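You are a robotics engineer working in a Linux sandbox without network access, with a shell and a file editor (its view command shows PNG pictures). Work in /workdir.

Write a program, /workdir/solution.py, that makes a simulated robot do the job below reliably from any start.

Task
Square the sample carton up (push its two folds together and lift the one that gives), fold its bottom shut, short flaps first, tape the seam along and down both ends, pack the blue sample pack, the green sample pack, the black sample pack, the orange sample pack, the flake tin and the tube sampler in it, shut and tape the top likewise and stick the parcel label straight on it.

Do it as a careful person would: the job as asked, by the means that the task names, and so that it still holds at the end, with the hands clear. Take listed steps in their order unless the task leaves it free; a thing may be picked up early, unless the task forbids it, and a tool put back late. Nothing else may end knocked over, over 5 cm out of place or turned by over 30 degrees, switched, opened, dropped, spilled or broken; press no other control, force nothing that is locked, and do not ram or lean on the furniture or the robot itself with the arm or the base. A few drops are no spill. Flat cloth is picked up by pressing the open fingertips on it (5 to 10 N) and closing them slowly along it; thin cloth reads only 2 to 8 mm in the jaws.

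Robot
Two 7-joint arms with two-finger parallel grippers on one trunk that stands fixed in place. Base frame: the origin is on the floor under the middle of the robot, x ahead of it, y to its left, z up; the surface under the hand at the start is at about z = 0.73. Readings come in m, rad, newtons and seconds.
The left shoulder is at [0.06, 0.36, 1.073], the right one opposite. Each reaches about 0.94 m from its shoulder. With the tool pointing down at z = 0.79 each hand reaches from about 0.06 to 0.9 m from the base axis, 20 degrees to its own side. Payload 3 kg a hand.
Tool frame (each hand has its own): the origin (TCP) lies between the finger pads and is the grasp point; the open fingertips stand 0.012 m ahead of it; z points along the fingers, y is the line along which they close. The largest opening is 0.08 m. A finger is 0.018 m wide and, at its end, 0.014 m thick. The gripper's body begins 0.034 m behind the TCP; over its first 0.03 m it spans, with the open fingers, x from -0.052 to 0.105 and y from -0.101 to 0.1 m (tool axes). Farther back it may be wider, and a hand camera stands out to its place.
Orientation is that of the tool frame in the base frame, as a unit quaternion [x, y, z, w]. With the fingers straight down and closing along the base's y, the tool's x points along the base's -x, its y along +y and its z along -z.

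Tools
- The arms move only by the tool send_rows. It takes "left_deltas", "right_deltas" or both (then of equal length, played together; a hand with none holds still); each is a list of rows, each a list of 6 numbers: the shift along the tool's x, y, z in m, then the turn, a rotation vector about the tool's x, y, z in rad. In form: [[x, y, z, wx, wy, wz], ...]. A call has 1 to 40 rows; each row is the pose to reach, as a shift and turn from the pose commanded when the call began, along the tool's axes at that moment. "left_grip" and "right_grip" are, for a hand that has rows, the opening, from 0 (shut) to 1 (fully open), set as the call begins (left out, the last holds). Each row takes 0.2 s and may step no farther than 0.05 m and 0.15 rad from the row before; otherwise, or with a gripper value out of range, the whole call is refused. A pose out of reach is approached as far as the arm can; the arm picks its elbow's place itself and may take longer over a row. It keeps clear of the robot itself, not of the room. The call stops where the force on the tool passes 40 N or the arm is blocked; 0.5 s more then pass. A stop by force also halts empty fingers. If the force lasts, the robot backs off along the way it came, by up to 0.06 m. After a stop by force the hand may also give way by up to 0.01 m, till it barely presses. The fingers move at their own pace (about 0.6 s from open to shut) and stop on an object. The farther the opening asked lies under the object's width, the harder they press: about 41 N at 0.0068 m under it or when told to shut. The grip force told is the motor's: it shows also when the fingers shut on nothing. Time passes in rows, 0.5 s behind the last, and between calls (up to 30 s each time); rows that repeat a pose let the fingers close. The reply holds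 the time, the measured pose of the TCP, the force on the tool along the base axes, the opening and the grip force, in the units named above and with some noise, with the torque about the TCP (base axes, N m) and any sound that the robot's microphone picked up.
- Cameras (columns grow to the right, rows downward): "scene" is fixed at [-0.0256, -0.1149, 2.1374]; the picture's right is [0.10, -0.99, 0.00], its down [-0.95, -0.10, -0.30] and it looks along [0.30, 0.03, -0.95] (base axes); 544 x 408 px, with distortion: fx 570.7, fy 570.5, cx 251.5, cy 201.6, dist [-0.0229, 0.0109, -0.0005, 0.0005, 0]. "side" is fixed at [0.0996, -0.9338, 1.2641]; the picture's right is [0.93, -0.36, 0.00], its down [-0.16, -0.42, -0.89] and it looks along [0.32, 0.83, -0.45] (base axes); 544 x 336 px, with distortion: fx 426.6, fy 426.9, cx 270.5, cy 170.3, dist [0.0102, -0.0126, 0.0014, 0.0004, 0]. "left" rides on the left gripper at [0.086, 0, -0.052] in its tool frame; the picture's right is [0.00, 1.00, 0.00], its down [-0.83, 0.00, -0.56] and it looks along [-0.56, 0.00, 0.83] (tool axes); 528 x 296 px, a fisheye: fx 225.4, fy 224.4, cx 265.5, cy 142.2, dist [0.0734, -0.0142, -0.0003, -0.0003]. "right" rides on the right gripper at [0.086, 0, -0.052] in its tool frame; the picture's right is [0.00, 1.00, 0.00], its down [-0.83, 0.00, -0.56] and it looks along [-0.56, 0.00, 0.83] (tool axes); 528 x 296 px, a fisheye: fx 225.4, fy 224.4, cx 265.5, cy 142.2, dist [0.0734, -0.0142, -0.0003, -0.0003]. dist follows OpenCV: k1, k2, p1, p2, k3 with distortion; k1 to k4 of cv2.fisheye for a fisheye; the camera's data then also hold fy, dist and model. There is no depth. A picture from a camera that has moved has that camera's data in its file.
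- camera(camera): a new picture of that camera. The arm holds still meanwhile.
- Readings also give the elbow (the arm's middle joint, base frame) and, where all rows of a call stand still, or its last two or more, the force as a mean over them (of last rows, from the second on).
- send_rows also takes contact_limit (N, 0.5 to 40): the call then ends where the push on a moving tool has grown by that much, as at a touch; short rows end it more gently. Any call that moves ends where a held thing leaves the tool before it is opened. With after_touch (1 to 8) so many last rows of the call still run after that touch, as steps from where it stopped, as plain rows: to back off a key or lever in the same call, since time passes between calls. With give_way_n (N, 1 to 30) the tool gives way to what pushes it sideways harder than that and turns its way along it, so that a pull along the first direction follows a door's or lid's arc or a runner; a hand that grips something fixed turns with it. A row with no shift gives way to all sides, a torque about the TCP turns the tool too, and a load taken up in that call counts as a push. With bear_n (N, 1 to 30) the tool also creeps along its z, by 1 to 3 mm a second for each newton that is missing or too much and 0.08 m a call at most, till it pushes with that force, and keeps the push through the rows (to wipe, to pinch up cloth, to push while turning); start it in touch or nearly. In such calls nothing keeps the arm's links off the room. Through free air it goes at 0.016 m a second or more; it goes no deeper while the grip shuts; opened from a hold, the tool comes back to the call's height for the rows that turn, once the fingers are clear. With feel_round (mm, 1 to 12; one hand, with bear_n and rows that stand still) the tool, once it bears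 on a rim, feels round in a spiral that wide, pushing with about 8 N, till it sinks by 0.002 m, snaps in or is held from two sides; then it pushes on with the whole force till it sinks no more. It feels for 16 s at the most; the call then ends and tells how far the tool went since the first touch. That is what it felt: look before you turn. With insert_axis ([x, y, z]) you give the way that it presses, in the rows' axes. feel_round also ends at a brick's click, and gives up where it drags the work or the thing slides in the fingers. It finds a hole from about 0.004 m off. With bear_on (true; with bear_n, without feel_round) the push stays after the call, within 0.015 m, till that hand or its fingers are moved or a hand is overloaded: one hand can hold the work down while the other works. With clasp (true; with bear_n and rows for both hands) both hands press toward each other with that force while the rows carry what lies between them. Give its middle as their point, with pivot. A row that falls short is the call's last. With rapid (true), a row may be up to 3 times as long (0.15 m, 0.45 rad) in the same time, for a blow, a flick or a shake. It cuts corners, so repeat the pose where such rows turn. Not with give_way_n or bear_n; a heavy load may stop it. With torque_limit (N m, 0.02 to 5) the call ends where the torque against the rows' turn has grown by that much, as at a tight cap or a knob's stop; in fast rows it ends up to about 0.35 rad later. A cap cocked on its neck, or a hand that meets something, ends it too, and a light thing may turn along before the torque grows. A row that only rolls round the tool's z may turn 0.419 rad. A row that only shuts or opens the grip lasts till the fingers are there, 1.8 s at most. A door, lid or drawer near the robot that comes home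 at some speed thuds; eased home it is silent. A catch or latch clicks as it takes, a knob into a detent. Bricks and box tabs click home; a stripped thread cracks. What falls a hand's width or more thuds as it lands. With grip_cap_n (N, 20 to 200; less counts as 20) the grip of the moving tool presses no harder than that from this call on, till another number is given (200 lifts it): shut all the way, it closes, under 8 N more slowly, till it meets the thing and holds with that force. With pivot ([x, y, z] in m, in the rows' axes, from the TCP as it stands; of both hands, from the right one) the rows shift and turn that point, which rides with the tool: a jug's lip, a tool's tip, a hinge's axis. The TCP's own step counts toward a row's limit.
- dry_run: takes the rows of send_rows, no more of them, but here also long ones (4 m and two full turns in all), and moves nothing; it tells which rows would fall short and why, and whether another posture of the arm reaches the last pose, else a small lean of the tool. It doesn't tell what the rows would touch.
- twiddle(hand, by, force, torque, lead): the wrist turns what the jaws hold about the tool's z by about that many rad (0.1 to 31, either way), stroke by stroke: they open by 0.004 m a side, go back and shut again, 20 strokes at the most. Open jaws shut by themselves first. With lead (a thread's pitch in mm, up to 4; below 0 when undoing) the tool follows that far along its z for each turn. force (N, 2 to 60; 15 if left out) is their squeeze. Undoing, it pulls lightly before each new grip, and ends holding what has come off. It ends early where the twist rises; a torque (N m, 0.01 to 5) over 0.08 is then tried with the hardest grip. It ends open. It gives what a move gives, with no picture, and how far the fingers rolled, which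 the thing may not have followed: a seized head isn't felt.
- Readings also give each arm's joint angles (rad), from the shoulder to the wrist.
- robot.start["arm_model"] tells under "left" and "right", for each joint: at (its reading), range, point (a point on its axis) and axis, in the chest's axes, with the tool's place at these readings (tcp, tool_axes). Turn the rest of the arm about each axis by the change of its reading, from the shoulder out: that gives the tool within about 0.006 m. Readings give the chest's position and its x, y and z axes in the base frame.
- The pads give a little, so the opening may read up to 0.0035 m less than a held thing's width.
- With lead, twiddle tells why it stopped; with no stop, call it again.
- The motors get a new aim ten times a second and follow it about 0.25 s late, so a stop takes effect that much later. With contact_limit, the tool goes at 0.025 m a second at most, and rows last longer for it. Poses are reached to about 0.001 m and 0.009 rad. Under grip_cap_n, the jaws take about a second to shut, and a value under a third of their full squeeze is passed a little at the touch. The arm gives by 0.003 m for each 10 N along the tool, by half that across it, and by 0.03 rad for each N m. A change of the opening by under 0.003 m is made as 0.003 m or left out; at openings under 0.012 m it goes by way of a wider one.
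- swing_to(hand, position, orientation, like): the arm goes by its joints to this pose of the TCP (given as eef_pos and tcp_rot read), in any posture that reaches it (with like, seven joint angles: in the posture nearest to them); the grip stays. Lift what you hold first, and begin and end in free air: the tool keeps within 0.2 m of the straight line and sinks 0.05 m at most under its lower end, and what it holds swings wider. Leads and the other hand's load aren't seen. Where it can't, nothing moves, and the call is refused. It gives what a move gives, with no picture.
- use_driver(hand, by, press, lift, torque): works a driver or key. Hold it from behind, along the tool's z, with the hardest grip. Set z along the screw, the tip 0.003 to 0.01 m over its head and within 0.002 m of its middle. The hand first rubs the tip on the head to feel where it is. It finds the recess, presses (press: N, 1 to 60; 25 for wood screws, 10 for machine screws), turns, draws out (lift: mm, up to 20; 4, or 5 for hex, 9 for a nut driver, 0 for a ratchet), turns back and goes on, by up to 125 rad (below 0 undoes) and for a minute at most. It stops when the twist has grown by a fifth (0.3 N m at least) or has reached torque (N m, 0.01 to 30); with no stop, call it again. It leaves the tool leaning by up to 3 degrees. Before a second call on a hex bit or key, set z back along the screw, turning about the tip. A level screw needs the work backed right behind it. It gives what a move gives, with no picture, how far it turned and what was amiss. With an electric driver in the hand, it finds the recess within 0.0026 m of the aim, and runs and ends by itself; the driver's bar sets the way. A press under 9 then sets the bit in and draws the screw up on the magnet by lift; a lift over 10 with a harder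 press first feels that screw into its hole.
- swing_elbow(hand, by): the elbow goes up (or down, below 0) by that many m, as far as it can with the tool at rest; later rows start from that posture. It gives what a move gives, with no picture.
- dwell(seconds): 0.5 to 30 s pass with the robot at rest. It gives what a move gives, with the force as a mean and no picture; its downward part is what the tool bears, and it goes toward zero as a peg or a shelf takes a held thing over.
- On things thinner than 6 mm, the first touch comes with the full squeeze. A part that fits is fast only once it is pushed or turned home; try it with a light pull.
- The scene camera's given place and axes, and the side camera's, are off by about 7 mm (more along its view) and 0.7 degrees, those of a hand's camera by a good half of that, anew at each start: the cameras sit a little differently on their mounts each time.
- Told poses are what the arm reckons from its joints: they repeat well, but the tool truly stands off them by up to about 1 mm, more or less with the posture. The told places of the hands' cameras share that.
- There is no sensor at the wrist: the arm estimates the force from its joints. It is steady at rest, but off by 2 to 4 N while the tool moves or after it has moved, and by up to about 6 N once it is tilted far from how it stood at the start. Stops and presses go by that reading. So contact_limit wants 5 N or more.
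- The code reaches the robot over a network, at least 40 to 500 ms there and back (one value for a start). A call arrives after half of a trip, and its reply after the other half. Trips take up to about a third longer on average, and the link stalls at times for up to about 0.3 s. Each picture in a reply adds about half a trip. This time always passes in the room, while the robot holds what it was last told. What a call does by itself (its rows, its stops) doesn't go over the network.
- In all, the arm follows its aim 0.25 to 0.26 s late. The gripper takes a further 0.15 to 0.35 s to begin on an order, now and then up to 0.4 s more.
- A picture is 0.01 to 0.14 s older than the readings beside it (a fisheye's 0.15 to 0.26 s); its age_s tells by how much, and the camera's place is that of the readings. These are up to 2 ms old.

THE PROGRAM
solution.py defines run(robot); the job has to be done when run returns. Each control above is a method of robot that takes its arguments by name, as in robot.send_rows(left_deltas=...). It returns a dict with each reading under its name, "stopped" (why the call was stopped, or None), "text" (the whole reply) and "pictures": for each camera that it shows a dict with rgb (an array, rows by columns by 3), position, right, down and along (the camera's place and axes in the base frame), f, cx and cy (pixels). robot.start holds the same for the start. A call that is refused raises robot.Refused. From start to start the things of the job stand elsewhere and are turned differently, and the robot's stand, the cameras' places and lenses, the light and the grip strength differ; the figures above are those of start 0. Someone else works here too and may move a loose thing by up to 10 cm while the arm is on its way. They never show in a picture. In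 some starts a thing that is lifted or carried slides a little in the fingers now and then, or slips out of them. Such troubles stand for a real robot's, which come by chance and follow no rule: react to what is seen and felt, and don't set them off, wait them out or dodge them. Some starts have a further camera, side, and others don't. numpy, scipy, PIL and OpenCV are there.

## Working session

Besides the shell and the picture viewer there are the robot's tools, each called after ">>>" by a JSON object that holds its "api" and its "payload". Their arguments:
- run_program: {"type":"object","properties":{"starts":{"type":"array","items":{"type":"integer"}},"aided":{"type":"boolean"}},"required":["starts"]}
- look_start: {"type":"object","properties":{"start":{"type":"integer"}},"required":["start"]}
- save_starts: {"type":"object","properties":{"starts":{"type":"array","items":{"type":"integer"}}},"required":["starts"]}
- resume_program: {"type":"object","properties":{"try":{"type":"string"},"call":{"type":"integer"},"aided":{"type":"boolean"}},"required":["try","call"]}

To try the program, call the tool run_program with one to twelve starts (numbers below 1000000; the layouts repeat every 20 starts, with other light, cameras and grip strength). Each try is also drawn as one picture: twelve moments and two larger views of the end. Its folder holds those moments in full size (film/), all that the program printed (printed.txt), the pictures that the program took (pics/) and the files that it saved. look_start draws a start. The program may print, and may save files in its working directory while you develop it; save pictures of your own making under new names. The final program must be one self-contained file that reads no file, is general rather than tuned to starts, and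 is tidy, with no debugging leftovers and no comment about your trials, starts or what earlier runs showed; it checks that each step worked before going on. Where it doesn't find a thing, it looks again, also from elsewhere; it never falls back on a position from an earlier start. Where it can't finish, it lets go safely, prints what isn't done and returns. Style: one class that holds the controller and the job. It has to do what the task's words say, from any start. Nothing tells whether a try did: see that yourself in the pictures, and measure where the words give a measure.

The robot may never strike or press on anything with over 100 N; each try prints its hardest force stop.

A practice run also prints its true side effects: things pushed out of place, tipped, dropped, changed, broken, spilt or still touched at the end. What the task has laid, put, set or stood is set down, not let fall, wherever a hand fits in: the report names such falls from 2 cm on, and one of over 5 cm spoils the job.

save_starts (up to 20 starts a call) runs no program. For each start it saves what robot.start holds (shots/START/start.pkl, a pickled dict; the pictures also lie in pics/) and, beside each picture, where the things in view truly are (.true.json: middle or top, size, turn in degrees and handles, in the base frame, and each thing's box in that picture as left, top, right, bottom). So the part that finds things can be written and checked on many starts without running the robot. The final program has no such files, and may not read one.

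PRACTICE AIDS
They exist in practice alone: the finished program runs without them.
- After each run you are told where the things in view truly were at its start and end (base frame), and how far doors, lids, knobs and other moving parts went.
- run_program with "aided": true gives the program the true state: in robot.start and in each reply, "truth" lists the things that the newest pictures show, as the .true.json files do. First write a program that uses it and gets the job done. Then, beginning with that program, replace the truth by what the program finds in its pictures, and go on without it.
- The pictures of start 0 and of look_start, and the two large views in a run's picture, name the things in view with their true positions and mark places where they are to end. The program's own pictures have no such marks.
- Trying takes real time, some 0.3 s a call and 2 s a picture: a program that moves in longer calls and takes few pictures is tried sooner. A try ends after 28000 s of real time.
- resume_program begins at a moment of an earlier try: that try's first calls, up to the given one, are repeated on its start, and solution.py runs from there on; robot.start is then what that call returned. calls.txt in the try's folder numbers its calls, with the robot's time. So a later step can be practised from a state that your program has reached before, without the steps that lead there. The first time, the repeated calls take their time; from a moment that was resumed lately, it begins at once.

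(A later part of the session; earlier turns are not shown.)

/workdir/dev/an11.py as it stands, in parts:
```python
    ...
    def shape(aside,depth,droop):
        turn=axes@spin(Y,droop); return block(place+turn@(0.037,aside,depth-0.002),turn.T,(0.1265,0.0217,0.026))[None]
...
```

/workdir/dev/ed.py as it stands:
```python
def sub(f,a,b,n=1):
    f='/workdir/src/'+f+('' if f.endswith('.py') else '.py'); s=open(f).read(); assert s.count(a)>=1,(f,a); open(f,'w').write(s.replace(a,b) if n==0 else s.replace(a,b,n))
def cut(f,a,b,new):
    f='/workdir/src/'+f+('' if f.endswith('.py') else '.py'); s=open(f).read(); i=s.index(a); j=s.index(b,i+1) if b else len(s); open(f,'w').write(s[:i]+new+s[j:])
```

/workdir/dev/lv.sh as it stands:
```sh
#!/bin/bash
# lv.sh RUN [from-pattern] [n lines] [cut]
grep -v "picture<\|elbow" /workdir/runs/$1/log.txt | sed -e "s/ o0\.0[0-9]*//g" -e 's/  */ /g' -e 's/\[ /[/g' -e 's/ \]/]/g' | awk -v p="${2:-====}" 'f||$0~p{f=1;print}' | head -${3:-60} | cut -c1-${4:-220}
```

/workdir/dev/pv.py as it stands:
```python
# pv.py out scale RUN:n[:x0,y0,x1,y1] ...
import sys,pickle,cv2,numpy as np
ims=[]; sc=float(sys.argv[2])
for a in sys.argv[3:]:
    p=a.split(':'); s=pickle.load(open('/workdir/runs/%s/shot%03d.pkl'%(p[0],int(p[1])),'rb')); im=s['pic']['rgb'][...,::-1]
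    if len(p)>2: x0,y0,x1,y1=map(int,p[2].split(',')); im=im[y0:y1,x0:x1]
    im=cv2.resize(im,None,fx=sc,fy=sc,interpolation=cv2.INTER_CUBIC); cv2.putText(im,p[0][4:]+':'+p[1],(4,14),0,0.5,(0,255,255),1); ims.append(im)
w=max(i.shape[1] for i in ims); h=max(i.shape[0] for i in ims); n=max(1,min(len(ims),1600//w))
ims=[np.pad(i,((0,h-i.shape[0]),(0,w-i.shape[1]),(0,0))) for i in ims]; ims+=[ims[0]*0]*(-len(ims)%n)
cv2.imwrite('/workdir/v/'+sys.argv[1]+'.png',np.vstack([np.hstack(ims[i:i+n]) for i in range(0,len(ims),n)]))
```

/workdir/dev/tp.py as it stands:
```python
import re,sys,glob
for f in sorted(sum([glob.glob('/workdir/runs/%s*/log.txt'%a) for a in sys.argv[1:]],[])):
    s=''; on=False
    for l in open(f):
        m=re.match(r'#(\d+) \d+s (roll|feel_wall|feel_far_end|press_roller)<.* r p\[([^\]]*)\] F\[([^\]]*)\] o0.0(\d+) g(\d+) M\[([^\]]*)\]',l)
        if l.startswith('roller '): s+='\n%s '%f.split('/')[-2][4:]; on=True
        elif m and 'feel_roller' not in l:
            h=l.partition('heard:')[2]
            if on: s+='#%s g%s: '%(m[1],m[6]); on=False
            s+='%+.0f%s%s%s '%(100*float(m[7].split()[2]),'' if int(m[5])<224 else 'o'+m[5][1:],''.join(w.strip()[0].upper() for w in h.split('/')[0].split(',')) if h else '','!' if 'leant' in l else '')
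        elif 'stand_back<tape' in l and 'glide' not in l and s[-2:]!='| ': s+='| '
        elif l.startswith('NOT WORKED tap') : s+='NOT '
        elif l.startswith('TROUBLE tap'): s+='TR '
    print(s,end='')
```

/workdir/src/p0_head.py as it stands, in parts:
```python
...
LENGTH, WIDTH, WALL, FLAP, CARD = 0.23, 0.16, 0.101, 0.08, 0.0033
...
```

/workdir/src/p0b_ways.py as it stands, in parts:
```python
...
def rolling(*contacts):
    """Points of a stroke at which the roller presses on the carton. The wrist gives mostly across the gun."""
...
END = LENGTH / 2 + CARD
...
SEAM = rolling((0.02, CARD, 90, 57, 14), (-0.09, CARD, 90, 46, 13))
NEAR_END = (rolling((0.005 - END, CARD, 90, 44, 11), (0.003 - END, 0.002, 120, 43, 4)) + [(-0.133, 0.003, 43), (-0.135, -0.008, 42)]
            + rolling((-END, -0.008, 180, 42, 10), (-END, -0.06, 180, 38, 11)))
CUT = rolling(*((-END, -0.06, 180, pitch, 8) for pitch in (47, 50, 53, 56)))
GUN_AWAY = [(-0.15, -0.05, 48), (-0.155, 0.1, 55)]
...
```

View /workdir/runs/081_start53/film.png

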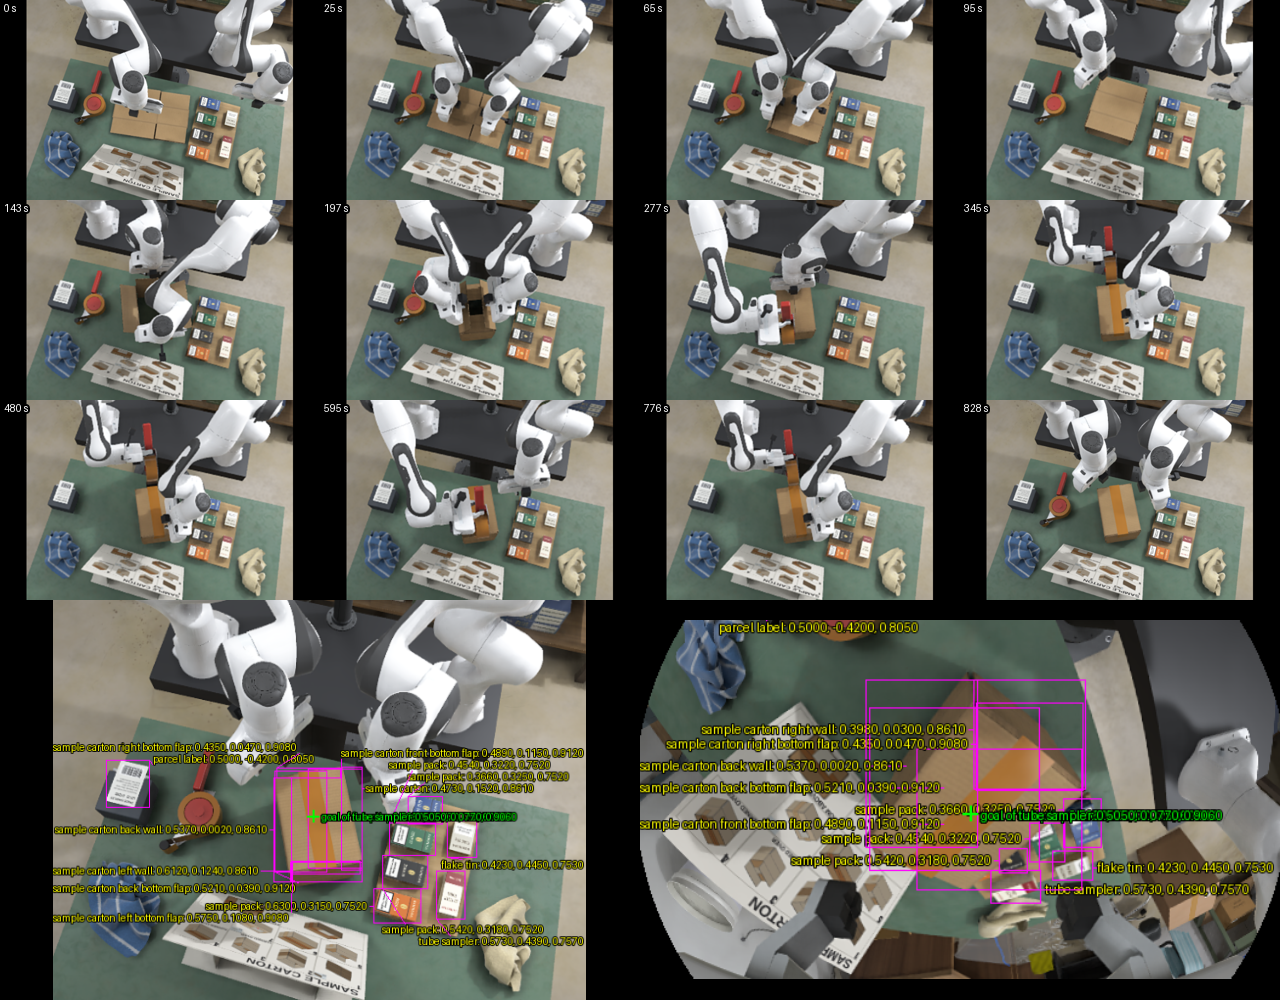

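```bash
cd /workdir && ls runs/081_start53/film; ls runs/081_start53/pics | tr '\n' ' ' | sed 's/[0-9a-z_]*\.json//g' | cut -c1-2500; dev/lv.sh 081_start53 "^roller " 40 260
```

```text
00_0s.png
01_25s.png
02_65s.png
03_95s.png
04_143s.png
05_197s.png
06_277s.png
07_345s.png
08_480s.png
09_595s.png
10_776s.png
11_828s.png
 000_left.png  000_right.png  000_scene.png  000_side.png  002_left.png  003_right.png  006_left.png  007_right.png  009_left.png  010_right.png  013_left.png  014_right.png  023_left.png  024_right.png  027_left.png  028_right.png  052_left.png  053_right.png  057_right.png  069_left.png  070_right.png  072_left.png  073_right.png  082_left.png  083_right.png  085_left.png  086_right.png  096_left.png  097_right.png  100_left.png  101_right.png  114_left.png  115_right.png  119_right.png  129_right.png  137_right.png  140_left.png  150_left.png  200_left.png  201_right.png  204_right.png  213_right.png  216_left.png  225_left.png  273_left.png  274_right.png  278_right.png  285_right.png  287_left.png  297_left.png  344_left.png  345_right.png  348_right.png  357_right.png  359_left.png  368_left.png  415_left.png  416_right.png 
roller 0.001
#124 279s roll<feel_roller<tape_seam l p[0.4246 0.0314 0.9269] F[-2.5 2.3 21.5] r p[0.6698 0.1194 1.1167] F[-4.6 -2.2 -2.9] g22 M[-0.24 -0.24 0.19] 
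#125 281s roll<roll_on_wall<tape_seam l p[0.4247 0.0314 0.9269] F[-2.5 3.1 21.5] r p[0.6727 0.1201 1.027] F[-5.3 -1. -1.2] g22 M[-0.22 -0.33 0.14] 
#126 284s roll<roll_on_wall<tape_seam l p[0.4246 0.0314 0.9269] F[-2.6 3.1 21.1] r p[0.6434 0.1085 1.0299] F[-1.2 0.4 -3.3] g22 M[-0.18 -0.1 -0.6] 
 T lB=90
#127 286s roll<roll_on_wall<tape_seam l p[0.4246 0.0313 0.9269] F[-3. 3.2 21.6] r p[0.6395 0.1077 1.0833] F[-0.4 0.4 -3.] g22 M[-0.29 -0.22 -0.53] heard: rip, rip
#128 289s roll<tape_seam l p[0.4246 0.0313 0.9269] F[-2.8 3.2 22.] r p[0.6146 0.0993 1.1009] F[-2.9 0. -2.5] g22 M[-0.27 0.01 -0.2] 
#129 292s roll<tape_seam l p[0.4246 0.0314 0.9269] F[-1.6 2.9 21.1] r p[0.5459 0.0758 1.1019] F[-3.9 -1.2 6.7] g22 M[-0.22 -0.25 -0.19] heard: rip, rip, rip
#130 295s stand_back<tape_seam l p[0.422 0.2321 1.0693] F[-1.2 -0.8 -0.6] 
 T c=[0.473,0.138,0.861],-161.0,90 in=[0.5,0.061,0.906]
#131 297s glide<park<stand_back l p[0.4176 0.5016 1.0945] F[-0.8 -0.5 -1.1] r p[0.5458 0.0761 1.102] F[-3.7 -0.8 8.2] g22 M[-0.19 -0.31 -0.07] 
#132 305s roll<tape_seam r p[0.3273 -0.0019 1.0697] F[-3.8 -0.8 4.7] g22 M[-0.1 -0.13 -0.4] heard: rip, rip, rip, rip, rip
#133 306s roll<tape_seam r p[0.3164 -0.0056 1.0677] F[-2.3 -0.2 2.7] g22 M[-0.04 -0.07 -0.56] 
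rank (90, 25, 1) [0.7441 0.7441 0.6926 0.7441]
rank (90, 25, 1) [1. 1. 1. 0.6926]
#134 310s glide<approach<begin l p[0.5521 0.119 1.0207] F[-2.2 0.4 -0.6] 
#135 312s hold_shut<tape_seam l p[0.5514 0.1175 0.9617] F[-1. -0.4 1.8] 
#136 314s hold_shut<tape_seam l p[0.5513 0.117 0.9303] F[-1.8 0.7 0.9] 
#137 317s bear<hold_shut<tape_seam l p[0.5513 0.1164 0.9278] F[-6.5 -0.2 22.1] 
 T in=[0.5,0.06,0.906]
#138 322s roll<tape_seam l p[0.5515 0.1164 0.9278] F[-5.9 -0.7 21.4] r p[0.2705 -0.0216 1.0435] F[-4.9 -1.1 -1.9] g22 M[0.05 -0.32 0.25] heard: rip
#139 323s roll<roll_on_wall<tape_seam l p[0.5515 0.1164 0.9278] F[-6.3 -0.4 22.] r p[0.2705 -0.0216 1.0436] F[-4.9 -1. -1.8] g22 M[0.05 -0.33 0.24] 
#140 324s roll<roll_on_wall<tape_seam l p[0.5518 0.1165 0.9279] F[-5.7 -0.1 22.1] r p[0.2826 -0.0171 1.0491] F[-6.6 -1.8 -2.6] g22 M[0.04 -0.35 0.71] 
 T c=[0.473,0.138,0.862],-161.0,90 in=[0.501,0.061,0.906]
#141 327s roll<roll_on_wall<tape_seam l p[0.5516 0.1165 0.9279] F[-5.7 -0.3 21.6] r p[0.2744 -0.0203 0.9901] F[-5.9 -1.4 -0.9] g22 M[0.1 -0.16 0.65] 
 T c=[0.473,0.138,0.861],-161.0,90 in=[0.5,0.06,0.906]
#142 328s roll<roll_on_wall<tape_seam l p[0.5516 0.1165 0.9279] F[-5.6 0. 22.] r p[0.2613 -0.0247 0.9899] F[-2. 0.1 -3.1] g22 M[0.01 0.04 0.25] 
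#143 330s roll<roll_on_wall<tape_seam l p[0.5517 0.1166 0.9279] F[-5.2 -0.2 21.4] r p[0.2734 -0.0203 1.0438] F[-5.4 -0.9 -4.8] g22 M[-0.23 -0.24 0.25] 
 T in=[0.5,0.061,0.906]
#144 332s roll<roll_on_wall<tape_seam l p[0.5517 0.1165 0.928] F[-4.9 -0.5 21.8] r p[0.2865 -0.0162 1.0491] F[-7.4 -2.1 -3.2] g22 M[0.01 -0.25 0.68] 
 T in=[0.501,0.061,0.906]
#145 334s roll<roll_on_wall<tape_seam l p[0.5516 0.1165 0.928] F[-5.1 -0.2 21.4] r p[0.2782 -0.0188 0.9899] F[-6.6 -1.5 -2.3] g22 M[0.07 -0.21 0.4] 
#146 336s roll<roll_on_wall<tape_seam l p[0.5516 0.1165 0.928] F[-5. -0.3 21.4] r p[0.265 -0.023 0.9897] F[-3.2 -0.1 -2.4] g22 M[0.03 -0.26 0.14] 
#147 337s roll<roll_on_wall<tape_seam l p[0.5517 0.1165 0.928] F[-6. 0.2 22.4] r p[0.2774 -0.0189 1.0438] F[-6.5 -0.6 -3.1] g22 M[-0.09 -0.51 0.27] 
 T c=[0.474,0.138,0.861],-161.0,90
#148 339s roll<roll_on_wall<tape_seam l p[0.5517 0.1166 0.928] F[-4.5 0. 21.2] r p[0.2895 -0.0148 1.0485] F[-7.6 -2. -3.] g23 M[0.05 -0.23 0.79] 
#149 342s roll<roll_on_wall<tape_seam l p[0.5518 0.1166 0.928] F[-4.6 0.1 21.4] r p[0.2822 -0.0175 0.9898] F[-6.2 -1.2 -2.7] g22 M[0.11 -0.08 0.65] 
#150 343s roll<roll_on_wall<tape_seam l p[0.5518 0.1166 0.928] F[-4.9 0.3 21.4] r p[0.269 -0.0222 0.9899] F[-2.5 -0.2 -3.4] g22 M[-0.02 0.03 0.08] 
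TROUBLE taping the bottom the tape did not take at the near end
#151 345s back_off<back_off l p[0.5569 0.1265 0.9918] F[-2.2 0.7 -0.5] 
```

```bash
cd /workdir && python3 dev/pv.py a 1.2 081_start53:200 081_start53:201 081_start53:415 081_start53:416
```

```text
Traceback (most recent call last):
  File "/workdir/dev/pv.py", line 5, in <module>
    p=a.split(':'); s=pickle.load(open('/workdir/runs/%s/shot%03d.pkl'%(p[0],int(p[1])),'rb')); im=s['pic']['rgb'][...,::-1]
                                  ~~~~^^^^^^^^^^^^^^^^^^^^^^^^^^^^^^^^^^^^^^^^^^^^^^^^^^^^^^^
FileNotFoundError: [Errno 2] No such file or directory: '/workdir/runs/081_start53/shot200.pkl'
```

View /workdir/v/a.png

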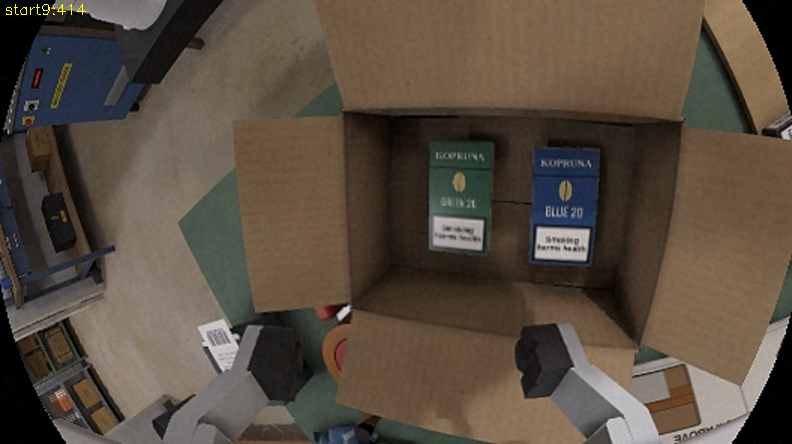

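```bash
cd /workdir && cat > dev/mp.py <<'E'
import sys,cv2,numpy as np
# mp.py out scale cols run:name[:x0,y0,x1,y1] ...
out,scale,cols=sys.argv[1],float(sys.argv[2]),int(sys.argv[3]); ims=[]
import glob
for a in sys.argv[4:]:
    p=a.split(':'); f=glob.glob('/workdir/runs/%s/pics/%s*.png'%(p[0],p[1])) or glob.glob('/workdir/runs/%s/film/%s*.png'%(p[0],p[1])); im=cv2.imread(f[0])
    if len(p)>2: x0,y0,x1,y1=map(int,p[2].split(',')); im=im[y0:y1,x0:x1]
    im=cv2.resize(im,None,fx=scale,fy=scale,interpolation=cv2.INTER_CUBIC); cv2.putText(im,a,(3,14),0,0.45,(0,255,255),1); ims.append(im)
h=max(i.shape[0] for i in ims); w=max(i.shape[1] for i in ims); rows=-(-len(ims)//cols)
M=np.zeros((h*rows,w*cols,3),np.uint8)
for k,i in enumerate(ims): M[k//cols*h:k//cols*h+i.shape[0],k%cols*w:k%cols*w+i.shape[1]]=i
cv2.imwrite('/workdir/v/%s.png'%out,M)
E
python3 dev/mp.py a 1.2 2 081_start53:200 081_start53:201 081_start53:415 081_start53:416
```

```text
(no output)
```

View /workdir/v/a.png

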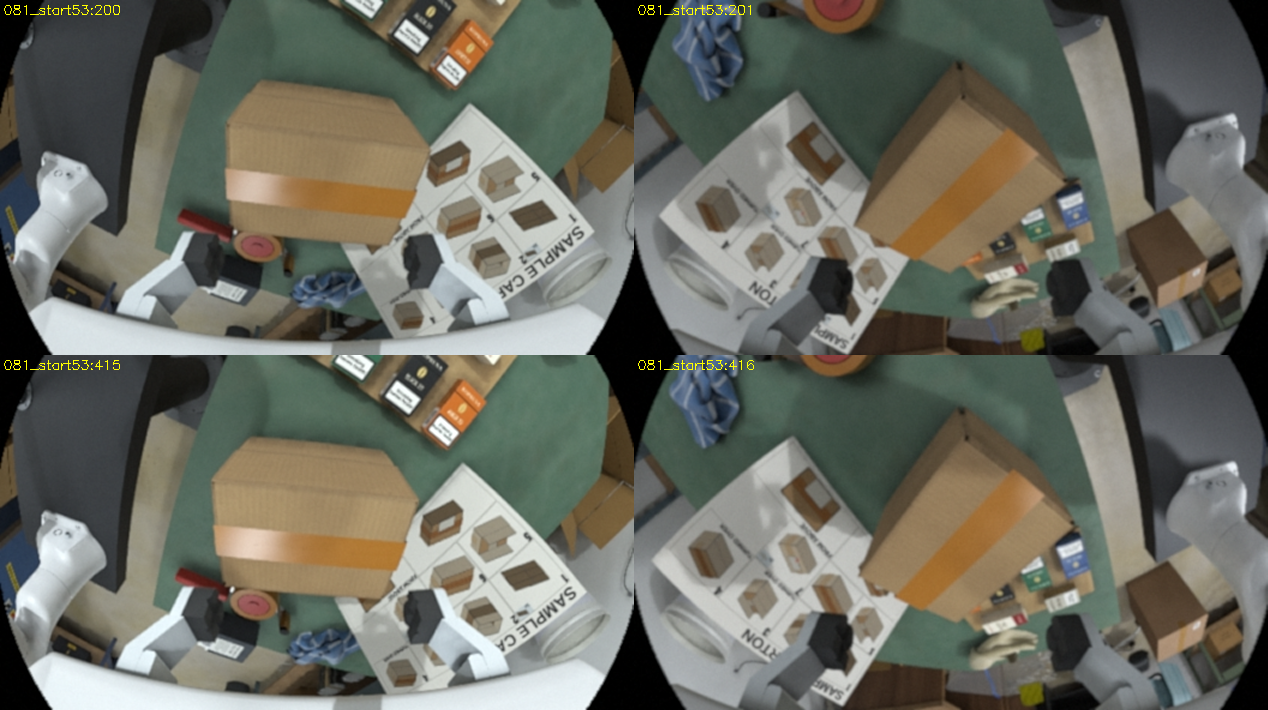

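```bash
cd /workdir && cat /tmp/g.py; cat dev/build.py; cat dev/sim.py | head -120
```

```text
import sys; sys.argv=['x']
exec(open('/workdir/dev/sim.py').read())
for k,i,rim in ((0,16,LOW_RIM),(0,5,HIGH_RIM),(1,16,LOW_RIM)):
    s=state(k,i); s.things.update({'board':flat_blocks(TABLE,BOARD)(*s.places['board'])} if i>10 else {}); b,g=s.places['board'],s.places['gun']; print(k,i,'board',b,'gun',g,'leaf',s.places['leaflet'])
    grid=np.array([*product(b[0]+np.arange(-0.075,0.08,0.025),np.arange(b[1]-0.21,g[1]+0.14,-0.025),range(-20,95,10))])
    grid=grid[[s.off_gun(p)>0 and s.clearance(placed(FOOTPRINT,p)).min()>0.02 for p in grid]]
    r=s.rate_places(partial(taping_stages,rim),grid,-0.1,True); o=np.argsort(-r)[:8]
    print(len(grid),*['%s %.2f'%(grid[j],r[j]) for j in o])
    rim_,al,_=axes_at(grid[o[0]],rim); detail(s,{'right':stroke(rim_,al,WHOLE_STROKE)},True)
    print([ (s.least_rooms(pl,laden=True).round(2)) for pl in taping_stages(rim,grid[o[0]])])
#!/usr/bin/env python3
# build.py [-r TRY CALL] step step ...   (no steps: final program)
import sys,os,base64,py_compile
a=sys.argv[1:]; state=None
if a and a[0]=='-r':
    state=base64.b64encode(open('/workdir/runs/%s/state%03d.pkl'%(a[1],int(a[2])),'rb').read()).decode(); a=a[3:]
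a=['job;'+'\n'+open(x[1:]).read() if x[0]=='@' else x for x in a]
src=''.join(open('/workdir/src/'+f).read() for f in sorted(os.listdir('/workdir/src')) if f.endswith('.py'))
if not a:
    import re
    src=re.sub(r'(?m)^ *self\.note\(.*\n','',src).replace('\n    def note(self, *items):\n        pass\n','')
    open('/workdir/solution.py','w').write(src+'\n\ndef run(robot):\n    Packer(robot).run()\n'); py_compile.compile('/workdir/solution.py',doraise=True); sys.exit()
src+=open('/workdir/dev/harness.py').read()+'\n\nMAXFAIL = '+os.environ.get('MF','3')+'\nSTEPS = %r\nSTATE = %r\n'%([s if '(' in s or s.startswith('job') else s+'()' for s in a],state)
open('/workdir/solution.py','w').write(src); py_compile.compile('/workdir/solution.py',doraise=True)
# offline kinematic stand-in: python3 dev/sim.py [-v] [-s a-b] layout...   (layouts >= 100 are random)
import sys,pickle,os,time
os.environ['OMP_NUM_THREADS']=os.environ['OPENBLAS_NUM_THREADS']='1'
exec(compile(''.join(open('/workdir/src/'+f).read() for f in sorted(os.listdir('/workdir/src')) if f.endswith('.py')),'src','exec'))
np.set_printoptions(precision=3,suppress=True,linewidth=220)
NAMES=['g0','g1','g2']+['h%d'%i for i in range(len(HAND_BALLS)-3)]+['a%d'%i for i in range(len(ARM_BALLS))]+['upper','elbow']
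L=pickle.load(open('/workdir/dev/L.pkl','rb'))
def layout(k):
    if k<100: return L[k%20]['carton'].copy(),{n:v.copy() for n,v in L[k%20]['places'].items()}
    r=np.random.default_rng(k); u=r.uniform
    x,y=u(0.38,0.65),u(-0.05,0.12); b=vec(x+u(-0.01,0.01),y+u(0.245,0.265),u(-4,4))
    grip=vec(max(x+u(-0.09,0.02),0.305),y+u(-0.39,-0.355),0); gy=u(-10,10); disc=grip+spin(Z,gy)@(DISC-(0.044,0,0))
    c=vec(x+u(-0.02,0.04),y,-90+u(-13,15),2)
    if k%10==4: c=vec(x+0.08,y-0.12,-180+u(-5,5),2)
    return c,dict(board=b,gun=vec(*disc[:2],gy),label=vec(x+u(0,0.05),min(y+u(-0.535,-0.505),grip[1]-0.13),u(-7,5)),leaflet=vec(b[0]+u(0.21,0.245),y+u(-0.05,0.11),u(-10,12)))
class Refused(Exception): pass
class Bot:
    Refused=Refused
    def __init__(s,k): s.start=pickle.load(open(f'/workdir/shots/{k%20}/start.pkl','rb'))
class Sim(Packer):
    verbose=False
    def setup(s,k):
        s.true_carton,s.true=layout(k); s.q={h:s.joints(h) for h in HANDS}; s.cmd={h:s.pose(h) for h in HANDS}; s.worst={}; s.events=[]; s.secs=0
        b=s.true['board']; R=spin(Z,wrap(b[2],180))
        s.true_goods={n[0]:np.r_[(vec(*b[:2],0)+R@(dx,dy,0))[:2],yaw+wrap(b[2],180),TABLE+BOARD[2]] for n,(dx,dy,yaw) in zip(GOODS,((-0.131,-0.052,90),(-0.043,-0.052,90),(0.045,-0.052,90),(0.133,-0.052,90),(-0.08,0.07,0),(0.07,0.07,0)))}
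    def where(s):
        f,n=sys._getframe(1),[]
        while f and f.f_code.co_name not in('attempt','main'):
            if f.f_code.co_name not in('move','shift','<listcomp>','call','check','where','note','rank','<lambda>','<dictcomp>','set'): n.append(f.f_code.co_name)
            f=f.f_back
        return '<'.join(n[:3])
    def note(s,*it):
        if it[0]=='rank' and s.where().split('<')[0]!='best' and it[2][0]<0.25: s.events.append('rank %.2f %s'%(it[2][0],s.where()))
        if it[0]=='places': s.events.append('%s %s %.2f'%('place' if it[3]>0.35 else 'LOW place',it[2],it[3])) if it[3]<0.63 else 0
        if it[0]=='TROUBLE': s.events.append('TROUBLE %s'%it[2])
        if s.verbose: print('    ',*it)
    def check(s):
        b={h:s.balls(h,s.q[h][None])[0] for h in HANDS}
        g=np.linalg.norm(b['left'][:,None]-b['right'][None],axis=2)-s.radii('right')-s.radii('left')[:,None]; i,j=np.unravel_index(g.argmin(),g.shape)
        found=[('arms',g.min(),NAMES[i]+'-'+NAMES[j])]
        for h in HANDS:
            lo,hi=s.arms[h]['range'].T; sl=np.minimum(s.q[h]-lo,hi-s.q[h]); sl[[0,1,2,4,5,6]]=1; found.append(('joint',sl.min()/10,h[0]+str(sl.argmin()+1)))
            things=s.things
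            for n,bl in things.items():
                s.things={n:bl}; g=s.clearance(b[h])-s.radii(h); s.things=things
                if n=='table' or (n=='gun' and h=='right' and 'gun' in s.where()): g=g[6:]*0+1 if n=='gun' else np.r_[1,1,1,g[3:]]
                found.append(('thing',g.min(),h[0]+NAMES[g.argmin()]+'-'+n))
        found.append(('thing',(np.linalg.norm((b['right'][:3]-SHOULDERS['right'])[:,:2],axis=1)-SHOULDER_GIRTH-s.radii('right')[:3]).min(),'own shoulder'))
        for kind,v,t in found:
            if v<s.worst.get(kind,(9,))[0]: s.worst[kind]=(v,t,s.where())
    def set(s,h,q):
        s.q[h]=q; at,R,_,_=s.forward(h,q[None])
        s.reading.update({h+'_joint angles':q,h+'_eef_pos':at[0],h+'_tcp_rot':Rotation.from_matrix(R[0]).as_quat()})
    def ik(s,h,p,a,q):
        lo,hi=s.arms[h]['range'].T
        for _ in range(25):
            at,R,pts,lines=s.forward(h,q[None]); e=np.r_[p-at[0],0.3*rotvec(a@R[0].T)]
            if np.linalg.norm(e)<2e-4: break
            J=np.c_[np.cross(lines[0],at[0]-pts[0]),0.3*lines[0]].T
            for _ in range(2):
                d=J.T@np.linalg.solve(J@J.T+1e-4*np.eye(6),e); J[:,(q+d<lo)|(q+d>hi)]*=1e-3
            q=np.clip(q+d*min(1,0.3/abs(d).max()),lo,hi)
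        return q,np.linalg.norm(e)
    def call(s,control,**a):
        text,stopped='',None
        if control in('send_rows','dry_run'):
            hands=[h for h in HANDS if h+'_deltas' in a]; base=dict(s.cmd); q=dict(s.q)
            for i in range(len(a[hands[0]+'_deltas'])):
                for h in hands:
                    d=np.array(a[h+'_deltas'][i]); goal=(base[h][0]+base[h][1]@d[:3],base[h][1]@Rotation.from_rotvec(d[3:]).as_matrix())
                    q[h],e=s.ik(h,*goal,q[h])
                    if control=='send_rows': s.set(h,q[h]); s.cmd[h]=goal
                    if e>0.003:
                        text='out of reach, fall short'
                        if control=='send_rows': s.cmd[h]=s.pose(h); s.events.append('short %s %.3f %s'%(h,e,s.where()))
                if control=='send_rows':
                    s.secs+=0.2
                    if i%2==0 or i==len(a[hands[0]+'_deltas'])-1: s.check()
                if text: break
            if control=='dry_run': return dict(text=text)
            for h in hands:
                if h+'_grip' in a:
                    w=a[h+'_grip']*0.08; s.reading[h+'_opening']=w or (0.022 if 'gun' in s.where() else 0.003); s.reading[h+'_grip_force']=5
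            if 'contact_limit' in a and 'feel_roller' in s.where():
                stopped='the force on the tool changed'; h='right'; s.set(h,s.ik(h,s.cmd[h][0]+Z*0.022,s.cmd[h][1],s.q[h])[0]); s.cmd[h]=s.pose(h)
            if 'contact_limit' in a and 'feel_far_end' in s.where():
                stopped='the force on the tool changed'; h='right'; s.set(h,s.ik(h,s.cmd[h][0]+s.carton_axes()[1]*0.0265,s.cmd[h][1],s.q[h])[0]); s.cmd[h]=s.pose(h)
            s.sounds+='rip snap'
        elif control=='swing_to':
            h=a['hand']; s.set(h,s.ik(h,vec(*a['position']),Rotation.from_quat(a['orientation']).as_matrix(),vec(*a['like']))[0]); s.cmd[h]=s.pose(h); s.check(); s.events.append(('HELD ' if h in s.held else '')+'swing '+h[0]); s.secs+=3
        elif control=='swing_elbow':
            h=a['hand']; p,R=s.pose(h); s.set(h,s.solve(h,p[None],R[None],s.q[h][None],True)[0][0]); s.check()
        if s.verbose: print('  ',control,s.where(),*[s.pose(h)[0] for h in HANDS],text)
        return dict(text=text,stopped=stopped)
    slides=0
    def work(s,works,*a,**k):
        if k.get('goal') is not None: s.slides+=1; s.events.append('place-slide')
        Packer.work(s,works,*a,**k)
    def picture(s,hand): return dict(name=hand)
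    def find_flat_carton(s,*a): return s.true_carton
    def fit(s,views,measure,shape,start,*a,**k): return start.copy(),1
    def seek(s,views,measure,shape,start,*a,**k): return start.copy()
    def find_board(s,*a): return s.true['board']
    def find_leaflet(s,*a): return s.true['leaflet']
    def find_gun(s,*a): return s.places.get('gun',s.true['gun']).copy()
    def find_label(s,views,around,reach,height=FEEDER,yaw=0):
        return s.carton[:3].copy() if height!=FEEDER else None if reach<0.05 else s.true['label']
    def find_goods(s,views,item,*a): return s.true_goods[item[0]].copy()
    def values_at(s,views,measure,points): return np.zeros(points.shape[:-1]),None
    def sees_tape(s): return 'turn_over' not in s.where()
    def back_off(s):
        if 'attempt' in sys._getframe(1).f_code.co_name and sys._getframe(1).f_locals['step']!=s.back_off: raise SystemExit
        Packer.back_off(s)
    def see_droop(s): pass
def main(k,first,last):
    s=Sim(Bot(k)); s.setup(k); out=[]; t0=time.process_time()
    for i,step in enumerate(s.steps()):
        if i>last: break
        s.worst,s.events=({},[]); s.verbose=VERBOSE and i>=first
        try: ok=s.attempt(*step)
```

```bash
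cd /workdir && cat dev/harness.py; ls runs/081_start53/state*; grep "====" runs/081_start53/log.txt; sed -n 100,125p runs/081_start53/calls.txt | cut -c1-120
```

```text
import base64, os, sys, pickle, time, traceback
np.set_printoptions(precision=4, suppress=True, linewidth=220)


class Dev(Packer):
    count = 0
    tries = 2

    def attempt(self, name, step, worked):
        def checked():
            ok = worked()
            if not ok:
                self.note('NOT WORKED', name); Dev.misses = getattr(Dev, 'misses', 0) + 1
                if Dev.misses > MAXFAIL: raise SystemExit('too many misses')
            return ok
        return Packer.attempt(self, name, step, checked)

    def back_off(self):
        Dev.fails = getattr(Dev, 'fails', 0) + 1
        if Dev.fails > MAXFAIL: raise SystemExit('too many troubles')
        Packer.back_off(self)

    split = 0

    def move(self, plan, grip=None, step=0.045, turn=0.14, rest=0, **options):
        if not self.split or options or step > 0.0085:
            return Packer.move(self, plan, grip, step, turn, rest, **options)
        rows = filled({hand: [self.aim[hand], *way] + [way[-1]] * rest for hand, way in plan.items()}, step, turn)
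        for first in range(0, len(rows[next(iter(plan))]), self.split):
            Packer.move(self, portion(rows, first, first + self.split), grip, step * 1.01, turn * 1.01)

    def note(self, *items):
        with open('log.txt', 'a') as f:
            print(*[round(float(i), 3) if isinstance(i, (float, np.floating)) else i for i in items], file=f)

    def call(self, control, **a):
        before = {h: (self.joints(h), self.aim[h]) for h in HANDS}
        try:
            reply = Packer.call(self, control, **a)
        except self.robot.Refused as e:
            self.note('   REFUSED', control, e)
            raise
        self.count += 1
        if control == 'send_rows' and not reply['stopped']:
            for h in HANDS:
                if len(a.get(h + '_deltas', [])) > 3: pickle.dump((h, *before[h], a[h + '_deltas'], self.joints(h)), open('ik.pkl', 'ab'))
        f, names = sys._getframe(1), []
        while f and f.f_code.co_name not in ('run', 'attempt') and len(names) < 3:
            if f.f_code.co_name not in ('move', 'shift', '<listcomp>'): names.append(f.f_code.co_name)
            f = f.f_back
        odd = [l for l in reply.get('text', '').split('\n') if l and not l.startswith(('t:', 'left_', 'right_', 'chest', 'taken', 'right joints', 'left joints', 'truth', 'stops so far'))]
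        hands = [h for h in HANDS if h + '_deltas' in a or a.get('hand') == h or abs(self.force(h)).max() > 8]
        self.note('#%d %.0fs %s %s' % (self.count, self.reading['t'], '<'.join(names), a.get('camera', '')),
                  *['%s p%s F%s o%.4f' % (h[0], self.pose(h)[0].round(4), self.force(h).round(1), self.opening(h)) + (' g%.0f M%s' % (self.reading[h + '_grip_force'], (vec(*self.reading[h + '_moment']) @ self.pose(h)[1]).round(2)) if self.held.get(h) == 'gun' else '') for h in hands], ' / '.join(odd)[:260])
        if control == 'camera':
            self.shots = getattr(self, 'shots', []) + [dict(n=self.count, name=a['camera'], pic=reply['pictures'][a['camera']], opening={h: self.opening(h) for h in HANDS},
                                                            truth=reply.get('truth'), mount=dict(self.mount), hue=dict(self.table_hue))]
            pickle.dump(self.shots[-1], open('shot%03d.pkl' % self.count, 'wb')); self.shots = []
        T = {t['name']: t for t in reply.get('truth') or []}
        old = getattr(self, 'ang', None); old = old if isinstance(old, dict) else {}
        ang = {''.join(w[0].upper() if w in ('bottom', 'top') else w[0] for w in n.split()[2:4]): round(t['now']) for n, t in sorted(T.items()) if 'now' in t and 'carton' in n}
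        if 'sample carton' in T: ang['c'] = '%s,%s,%s' % (T['sample carton']['centre'], T['sample carton']['yaw'], T['sample carton']['tilt'])
        if 'sample carton inside' in T: ang['in'] = T['sample carton inside']['top']
        for n, t in T.items():
            if 'gun' in n and self.held.get('right') == 'gun' and control == 'camera': ang['gun'] = '%s,%s,%s,inhand%s' % (t['centre'], t['yaw'], t['tilt'], ((vec(*t['handles'][0]) - self.pose('right')[0]) @ self.pose('right')[1]).round(4))
        for t in reply.get('truth') or []:
            if t['name'] in ('sample pack', 'flake tin', 'tube sampler') and self.goods and (names[:1] == ['squeeze'] or names[:1] == ['bear']):
                rim, al, ac = self.carton_axes(); d = vec(*t['centre']) - rim
                if np.hypot(*d[:2]) < 0.14: ang['%s%d%+d' % (t['name'][-4:], round((d[2] + 0.086) / 0.023), np.sign(d @ al))] = '%.3f,%.3f,%.3f,y%.0f,t%d' % (d @ al, d @ ac, t['centre'][2], wrap(t['yaw'] - self.carton[2], 180), t['tilt'])
            if t['name'] == 'parcel label' and t['centre'][1] > -0.45: ang['label'] = '%s,%s,%s' % (t['centre'], t['yaw'], t['tilt'])
        new = {k: v for k, v in ang.items() if old.get(k) != v and k != 'bw'}
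        if new: self.note('      T', *['%s=%s' % (k, str(v).replace(' ', '')) for k, v in new.items()])
        self.ang = {**old, **ang}
        return reply


def run(robot):
    job = Dev(robot) if STATE is None else Dev.__new__(Dev)
    if STATE is not None:
        job.__dict__.update(pickle.loads(base64.b64decode(STATE)))
        job.robot = robot
        d = job.__dict__
        if 'standing' in d:
            d['carton'] = d['former'] = np.r_[d.pop('standing'), d['rim_height']]; d.pop('radii', None)
        if abs(robot.start['t'] - job.reading['t']) > 3:
            job.reading.update(robot.start); job.aim = {h: job.pose(h) for h in HANDS}
        job.troubles = (RuntimeError, robot.Refused)
        for k, v in dict(goods={}, held={}, untaped=set(LEGS), sounds='', views=None, alarmed=False).items(): d.setdefault(k, v)
    def save():
        state = {k: v for k, v in job.__dict__.items() if k not in ('robot', 'troubles', 'views')}
        state['reading'] = {k: v for k, v in job.reading.items() if k not in ('pictures', 'truth')}
        pickle.dump(state, open('state%03d.pkl' % job.count, 'wb'))

    todo = []
    for name in STEPS:
        if name[0].isdigit():
            a, _, b = name.rstrip('()').partition('-'); todo += list(range(int(a), int(b or a) + 1))
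        else: todo.append(name)
    for name in todo:
        t0 = time.process_time(); ok = True
        title = '%d %s' % (name, job.steps()[name][0]) if isinstance(name, int) else name[:40].replace('\n', ' ')
        job.note('==== ' + title)
        try:
            if isinstance(name, int): ok = job.attempt(*job.steps()[name])
            else: exec(name if name.startswith('job') else 'job.' + name, dict(globals(), job=job))
        except BaseException:
            e = sys.exc_info(); print('CRASH', repr(e[1]), [(f.name, f.lineno) for f in traceback.extract_tb(e[2])][1:]); job.note('FAILED', repr(e[1])); ok = False
        save()
        job.note('==== end', title, ok, 'call', job.count, 'cpu', time.process_time() - t0)
        if not ok: print('FAILED', title, 'call', job.count); break
    else: print('done: call', job.count, 't=%.0f' % job.reading['t'])
runs/081_start53/state009.pkl
runs/081_start53/state040.pkl
runs/081_start53/state053.pkl
runs/081_start53/state064.pkl
runs/081_start53/state076.pkl
runs/081_start53/state090.pkl
runs/081_start53/state366.pkl
==== 0 finding the things
==== end 0 finding the things True call 9 cpu 1.815
==== 1 squaring the carton up
==== end 1 squaring the carton up True call 40 cpu 3.456
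==== 2 standing it up
==== end 2 standing it up True call 53 cpu 4.831
==== 3 spreading the long bottom flaps
==== end 3 spreading the long bottom flaps True call 64 cpu 1.64
==== 4 folding the short bottom flaps
==== end 4 folding the short bottom flaps True call 76 cpu 1.898
==== 5 folding the long bottom flaps
==== end 5 folding the long bottom flaps True call 90 cpu 2.211
==== 6 taping the bottom
==== end 6 taping the bottom False call 366 cpu 10.364
100 233.9 s send_rows
101 235.0 s send_rows
102 235.2 s camera
103 237.5 s send_rows
104 240.4 s send_rows
105 242.9 s send_rows
106 244.8 s send_rows
107 247.6 s send_rows
108 252.2 s send_rows
109 252.4 s camera
110 255.7 s send_rows
111 257.1 s swing_elbow
112 257.3 s camera
113 258.8 s send_rows
114 260.2 s send_rows
115 261.6 s send_rows
116 262.5 s send_rows
117 263.9 s send_rows
118 265.2 s send_rows
119 266.9 s send_rows
120 269.9 s send_rows
121 270.1 s camera
122 273.6 s send_rows
123 276.6 s send_rows
124 278.7 s send_rows
125 281.0 s send_rows
```

```bash
cd /workdir && cp -r src dev/src_081 && python3 - <<'E'
exec(open('/workdir/dev/ed.py').read())
cut('p0b_ways.py',"NEAR_END = (rolling(","CUT = rolling",'''NEAR_END = (rolling((0.005 - END, CARD, 90, 44, 11), (0.003 - END, 0.002, 120, 43, 4)) + [(-0.133, 0.003, 43), (-0.135, -0.008, 24)]
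            + rolling((-END, -0.008, 180, 24, 10), (-END, -0.056, 180, 20, 13)))
''')
E
grep -n -A6 "^NEAR_END = " src/p0b_ways.py; cat dev/ed.py; MF=0 python3 dev/build.py -r 081_start53 90 6
```

```text
176:NEAR_END = (rolling((0.005 - END, CARD, 90, 44, 11), (0.003 - END, 0.002, 120, 43, 4)) + [(-0.133, 0.003, 43), (-0.135, -0.008, 24)]
177-            + rolling((-END, -0.008, 180, 24, 10), (-END, -0.056, 180, 20, 13)))
178-CUT = rolling(*((-END, -0.06, 180, pitch, 8) for pitch in (47, 50, 53, 56)))
179-GUN_AWAY = [(-0.15, -0.05, 48), (-0.155, 0.1, 55)]
180-WHOLE_STROKE = [*FAR_END[:2], FAR_END[-1], NEAR_END[3], NEAR_END[-1], CUT[1], *GUN_AWAY]
181-
182-
def sub(f,a,b,n=1):
    f='/workdir/src/'+f+('' if f.endswith('.py') else '.py'); s=open(f).read(); assert s.count(a)>=1,(f,a); open(f,'w').write(s.replace(a,b) if n==0 else s.replace(a,b,n))
def cut(f,a,b,new):
    f='/workdir/src/'+f+('' if f.endswith('.py') else '.py'); s=open(f).read(); i=s.index(a); j=s.index(b,i+1) if b else len(s); open(f,'w').write(s[:i]+new+s[j:])
```

```bash
cd /workdir && python3 - <<'E'
exec(open('/workdir/dev/ed.py').read())
sub('p0b_ways.py',"-0.06, 180, pitch, 8) for pitch in (47, 50, 53, 56)","-0.056, 180, pitch, 8) for pitch in (29, 38, 47, 50, 53, 56)")
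sub('p0b_ways.py',"CUT[1]","CUT[3]",0)
E
MF=0 python3 dev/build.py -r 081_start53 90 6
```

```text
(no output)
```

>>> {"api": "resume_program", "payload": {"try": "081_start53", "call": 90, "aided": true}}

```text
start 53: the program ran to its end; ended at 386 s after 79 calls; force stops 0; side effects: none; picture: runs/082_start53/film.png
truly, at the start (base frame, m): sample carton middle [0.479, 0.118, 0.732], turned -85.0 degrees; sample pack middle [0.366, 0.325, 0.752], turned -2.0 degrees; sample carton inside top [0.435, 0.114, 0.813], turned -85.0 degrees; sample pack middle [0.454, 0.322, 0.752], turned -2.0 degrees; sample pack middle [0.542, 0.318, 0.752], turned -2.0 degrees; sample pack middle [0.63, 0.315, 0.752], turned -2.0 degrees; flake tin middle [0.423, 0.445, 0.753], turned -92.0 degrees; tube sampler middle [0.573, 0.439, 0.757], turned -92.0 degrees; parcel label middle [0.5, -0.42, 0.805], turned -90.0 degrees; sample board middle [0.5, 0.372, 0.735], turned -92.0 degrees; sample carton back top flap middle [0.585, -0.033, 0.741], turned to 0.0 degrees (shut 90.0, open 0.0); sample carton back wall middle [0.494, -0.041, 0.741], turned to 178.0 degrees (shut 90.0, open 0.0); carton leaflet middle [0.803, 0.048, 0.863], turned -92.0 degrees; sample carton right wall middle [0.497, -0.076, 0.735], turned to 2.0 degrees (shut 90.0, open 0.0); sample carton front top flap middle [0.57, 0.126, 0.732], turned to 0.0 degrees (shut 90.0, open 0.0); sample carton back bottom flap middle [0.403, -0.049, 0.741], turned to 0.0 degrees (shut 90.0, open 0.0)
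truly, at the end (base frame, m): sample carton middle [0.46, 0.13, 0.861], turned -150.0 degrees; sample pack middle [0.366, 0.325, 0.752], turned -2.0 degrees; sample carton inside top [0.501, 0.059, 0.906], turned -150.0 degrees; sample pack middle [0.454, 0.322, 0.752], turned -2.0 degrees; sample pack middle [0.542, 0.318, 0.752], turned -2.0 degrees; sample pack middle [0.63, 0.315, 0.752], turned -2.0 degrees; flake tin middle [0.423, 0.445, 0.753], turned -92.0 degrees; tube sampler middle [0.573, 0.439, 0.757], turned -92.0 degrees; parcel label middle [0.5, -0.42, 0.805], turned -90.0 degrees; sample carton right bottom flap middle [0.435, 0.02, 0.908], turned to 90.0 degrees (shut 90.0, open 0.0); sample carton front bottom flap middle [0.48, 0.095, 0.912], turned to 90.3 degrees (shut 90.0, open 0.0); sample carton back bottom flap middle [0.521, 0.023, 0.912], turned to 90.1 degrees (shut 90.0, open 0.0); sample carton left bottom flap middle [0.567, 0.098, 0.908], turned to 90.0 degrees (shut 90.0, open 0.0); sample carton right wall middle [0.4, 0.0, 0.861], turned to 89.7 degrees (shut 90.0, open 0.0); sample carton back wall middle [0.542, -0.012, 0.861], turned to 90.3 degrees (shut 90.0, open 0.0); sample carton left wall middle [0.602, 0.118, 0.861], turned to 89.7 degrees (shut 90.0, open 0.0)
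truly, parts that move: sample carton back top flap turns from 90 (shut) to 0 (open) degrees: 0 at the start, 0 to 1 on the way, 1 at the end; sample carton back wall turns from 90 (shut) to 0 (open) degrees: 178 at the start, 45 to 178 on the way, 90.3 at the end; sample carton right wall turns from 90 (shut) to 0 (open) degrees: 2 at the start, 2 to 135.1 on the way, 89.7 at the end; sample carton front top flap turns from 90 (shut) to 0 (open) degrees: 0 at the start, 0 to 0.7 on the way, 0.3 at the end; sample carton back bottom flap turns from 90 (shut) to 0 (open) degrees: 0 at the start, -103.8 to 90.3 on the way, 90.1 at the end; sample carton left wall turns from 90 (shut) to 0 (open) degrees: 2 at the start, 2 to 135.1 on the way, 89.7 at the end; sample carton right bottom flap turns from 90 (shut) to 0 (open) degrees: -0 at the start, -0 to 133.3 on the way, 90 at the end; sample carton left bottom flap turns from 90 (shut) to 0 (open) degrees: 0 at the start, 0 to 134.5 on the way, 90 at the end
done: call 169 t=385
```

```bash
cd /workdir; python3 dev/tp.py 082; dev/lv.sh 082_start53 "^roller " 60 200 | grep "roll<" | sed 's/l p\[[^]]*\] F\[[^]]*\]//' | tail -14
```

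```text
start53 #136 g22: +14 -71o28 -50o28RR -13o24 -25o28RR | -53o28RRRRRR -55o28 +22R +21 +62o28R +71o31R +37o31 +19o31 +40o31S +11o31 +14o28 | #138 305s roll<roll_on_wall<tape_seam  r p[0.6291 0.1317 1.0832] F[-0.1 1.6 -4.8] g22 M[-0.31 -0.04 -0.5] heard: rip, rip
#139 308s roll<tape_seam  r p[0.6066 0.1178 1.1013] F[-1.6 -0.8 -0.7] g21 M[-0.22 -0.11 -0.13] 
#140 311s roll<tape_seam  r p[0.5434 0.0829 1.101] F[-2.7 0.1 4.5] g22 M[-0.04 -0.12 -0.25] heard: rip, rip
#144 327s roll<tape_seam r p[0.3429 -0.0332 1.0694] F[-4.2 0. 6.5] g22 M[-0.07 -0.32 -0.53] heard: rip, rip, rip, rip, rip, rip
#145 328s roll<tape_seam r p[0.3328 -0.0389 1.0675] F[-2. 0.3 4.7] g22 M[0.02 -0.15 -0.55] 
#150 345s roll<tape_seam  r p[0.2571 -0.0819 1.0024] F[-3.4 0.6 -2.6] g22 M[-0.05 -0.12 0.22] heard: rip
#151 346s roll<roll_on_wall<tape_seam  r p[0.257 -0.0818 1.0026] F[-3.6 0.6 -2.7] g22 M[-0.06 -0.13 0.21] 
#152 347s roll<roll_on_wall<tape_seam  r p[0.265 -0.0773 1.0081] F[-7.9 -4.4 -3.2] g22 M[-0.01 -0.4 0.62] heard: rip
#153 350s roll<roll_on_wall<tape_seam  r p[0.2598 -0.0798 0.9508] F[-7.9 -3.2 -1.5] g22 M[0.3 -0.06 0.71] heard: rip
#154 352s roll<tape_seam  r p[0.2739 -0.0716 0.9717] F[-4.3 -1.5 -3.] g22 M[0.17 -0.3 0.37] 
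#155 353s roll<tape_seam  r p[0.2919 -0.0612 0.9921] F[-4.8 -1.2 -2.7] g22 M[-0.08 -0.29 0.19] 
#156 355s roll<tape_seam  r p[0.3116 -0.0506 1.0076] F[-5.3 -2.2 -4.1] g22 M[-0.17 -0.35 0.4] heard: snap
#157 356s roll<tape_seam  r p[0.2902 -0.0629 1.011] F[-3.1 -1.1 -3.6] g22 M[-0.12 -0.09 0.11] 
#158 358s roll<tape_seam  r p[0.3018 -0.0565 1.1713] F[-4. -1.5 -2.1] g23 M[-0.19 -0.41 0.14] 
```

```bash
cd /workdir && ls runs/082_start53/pics | tail -6; python3 dev/mp.py a 1.2 2 082_start53:11_ 082_start53:$(ls runs/082_start53/pics/*_right.png | tail -1 | xargs basename | cut -c1-3) 082_start53:$(ls runs/082_start53/pics/*_left.png | tail -1 | xargs basename | cut -c1-3)
```

```text
163_left.json
163_left.png
205_left.json
205_left.png
206_right.json
206_right.png
```

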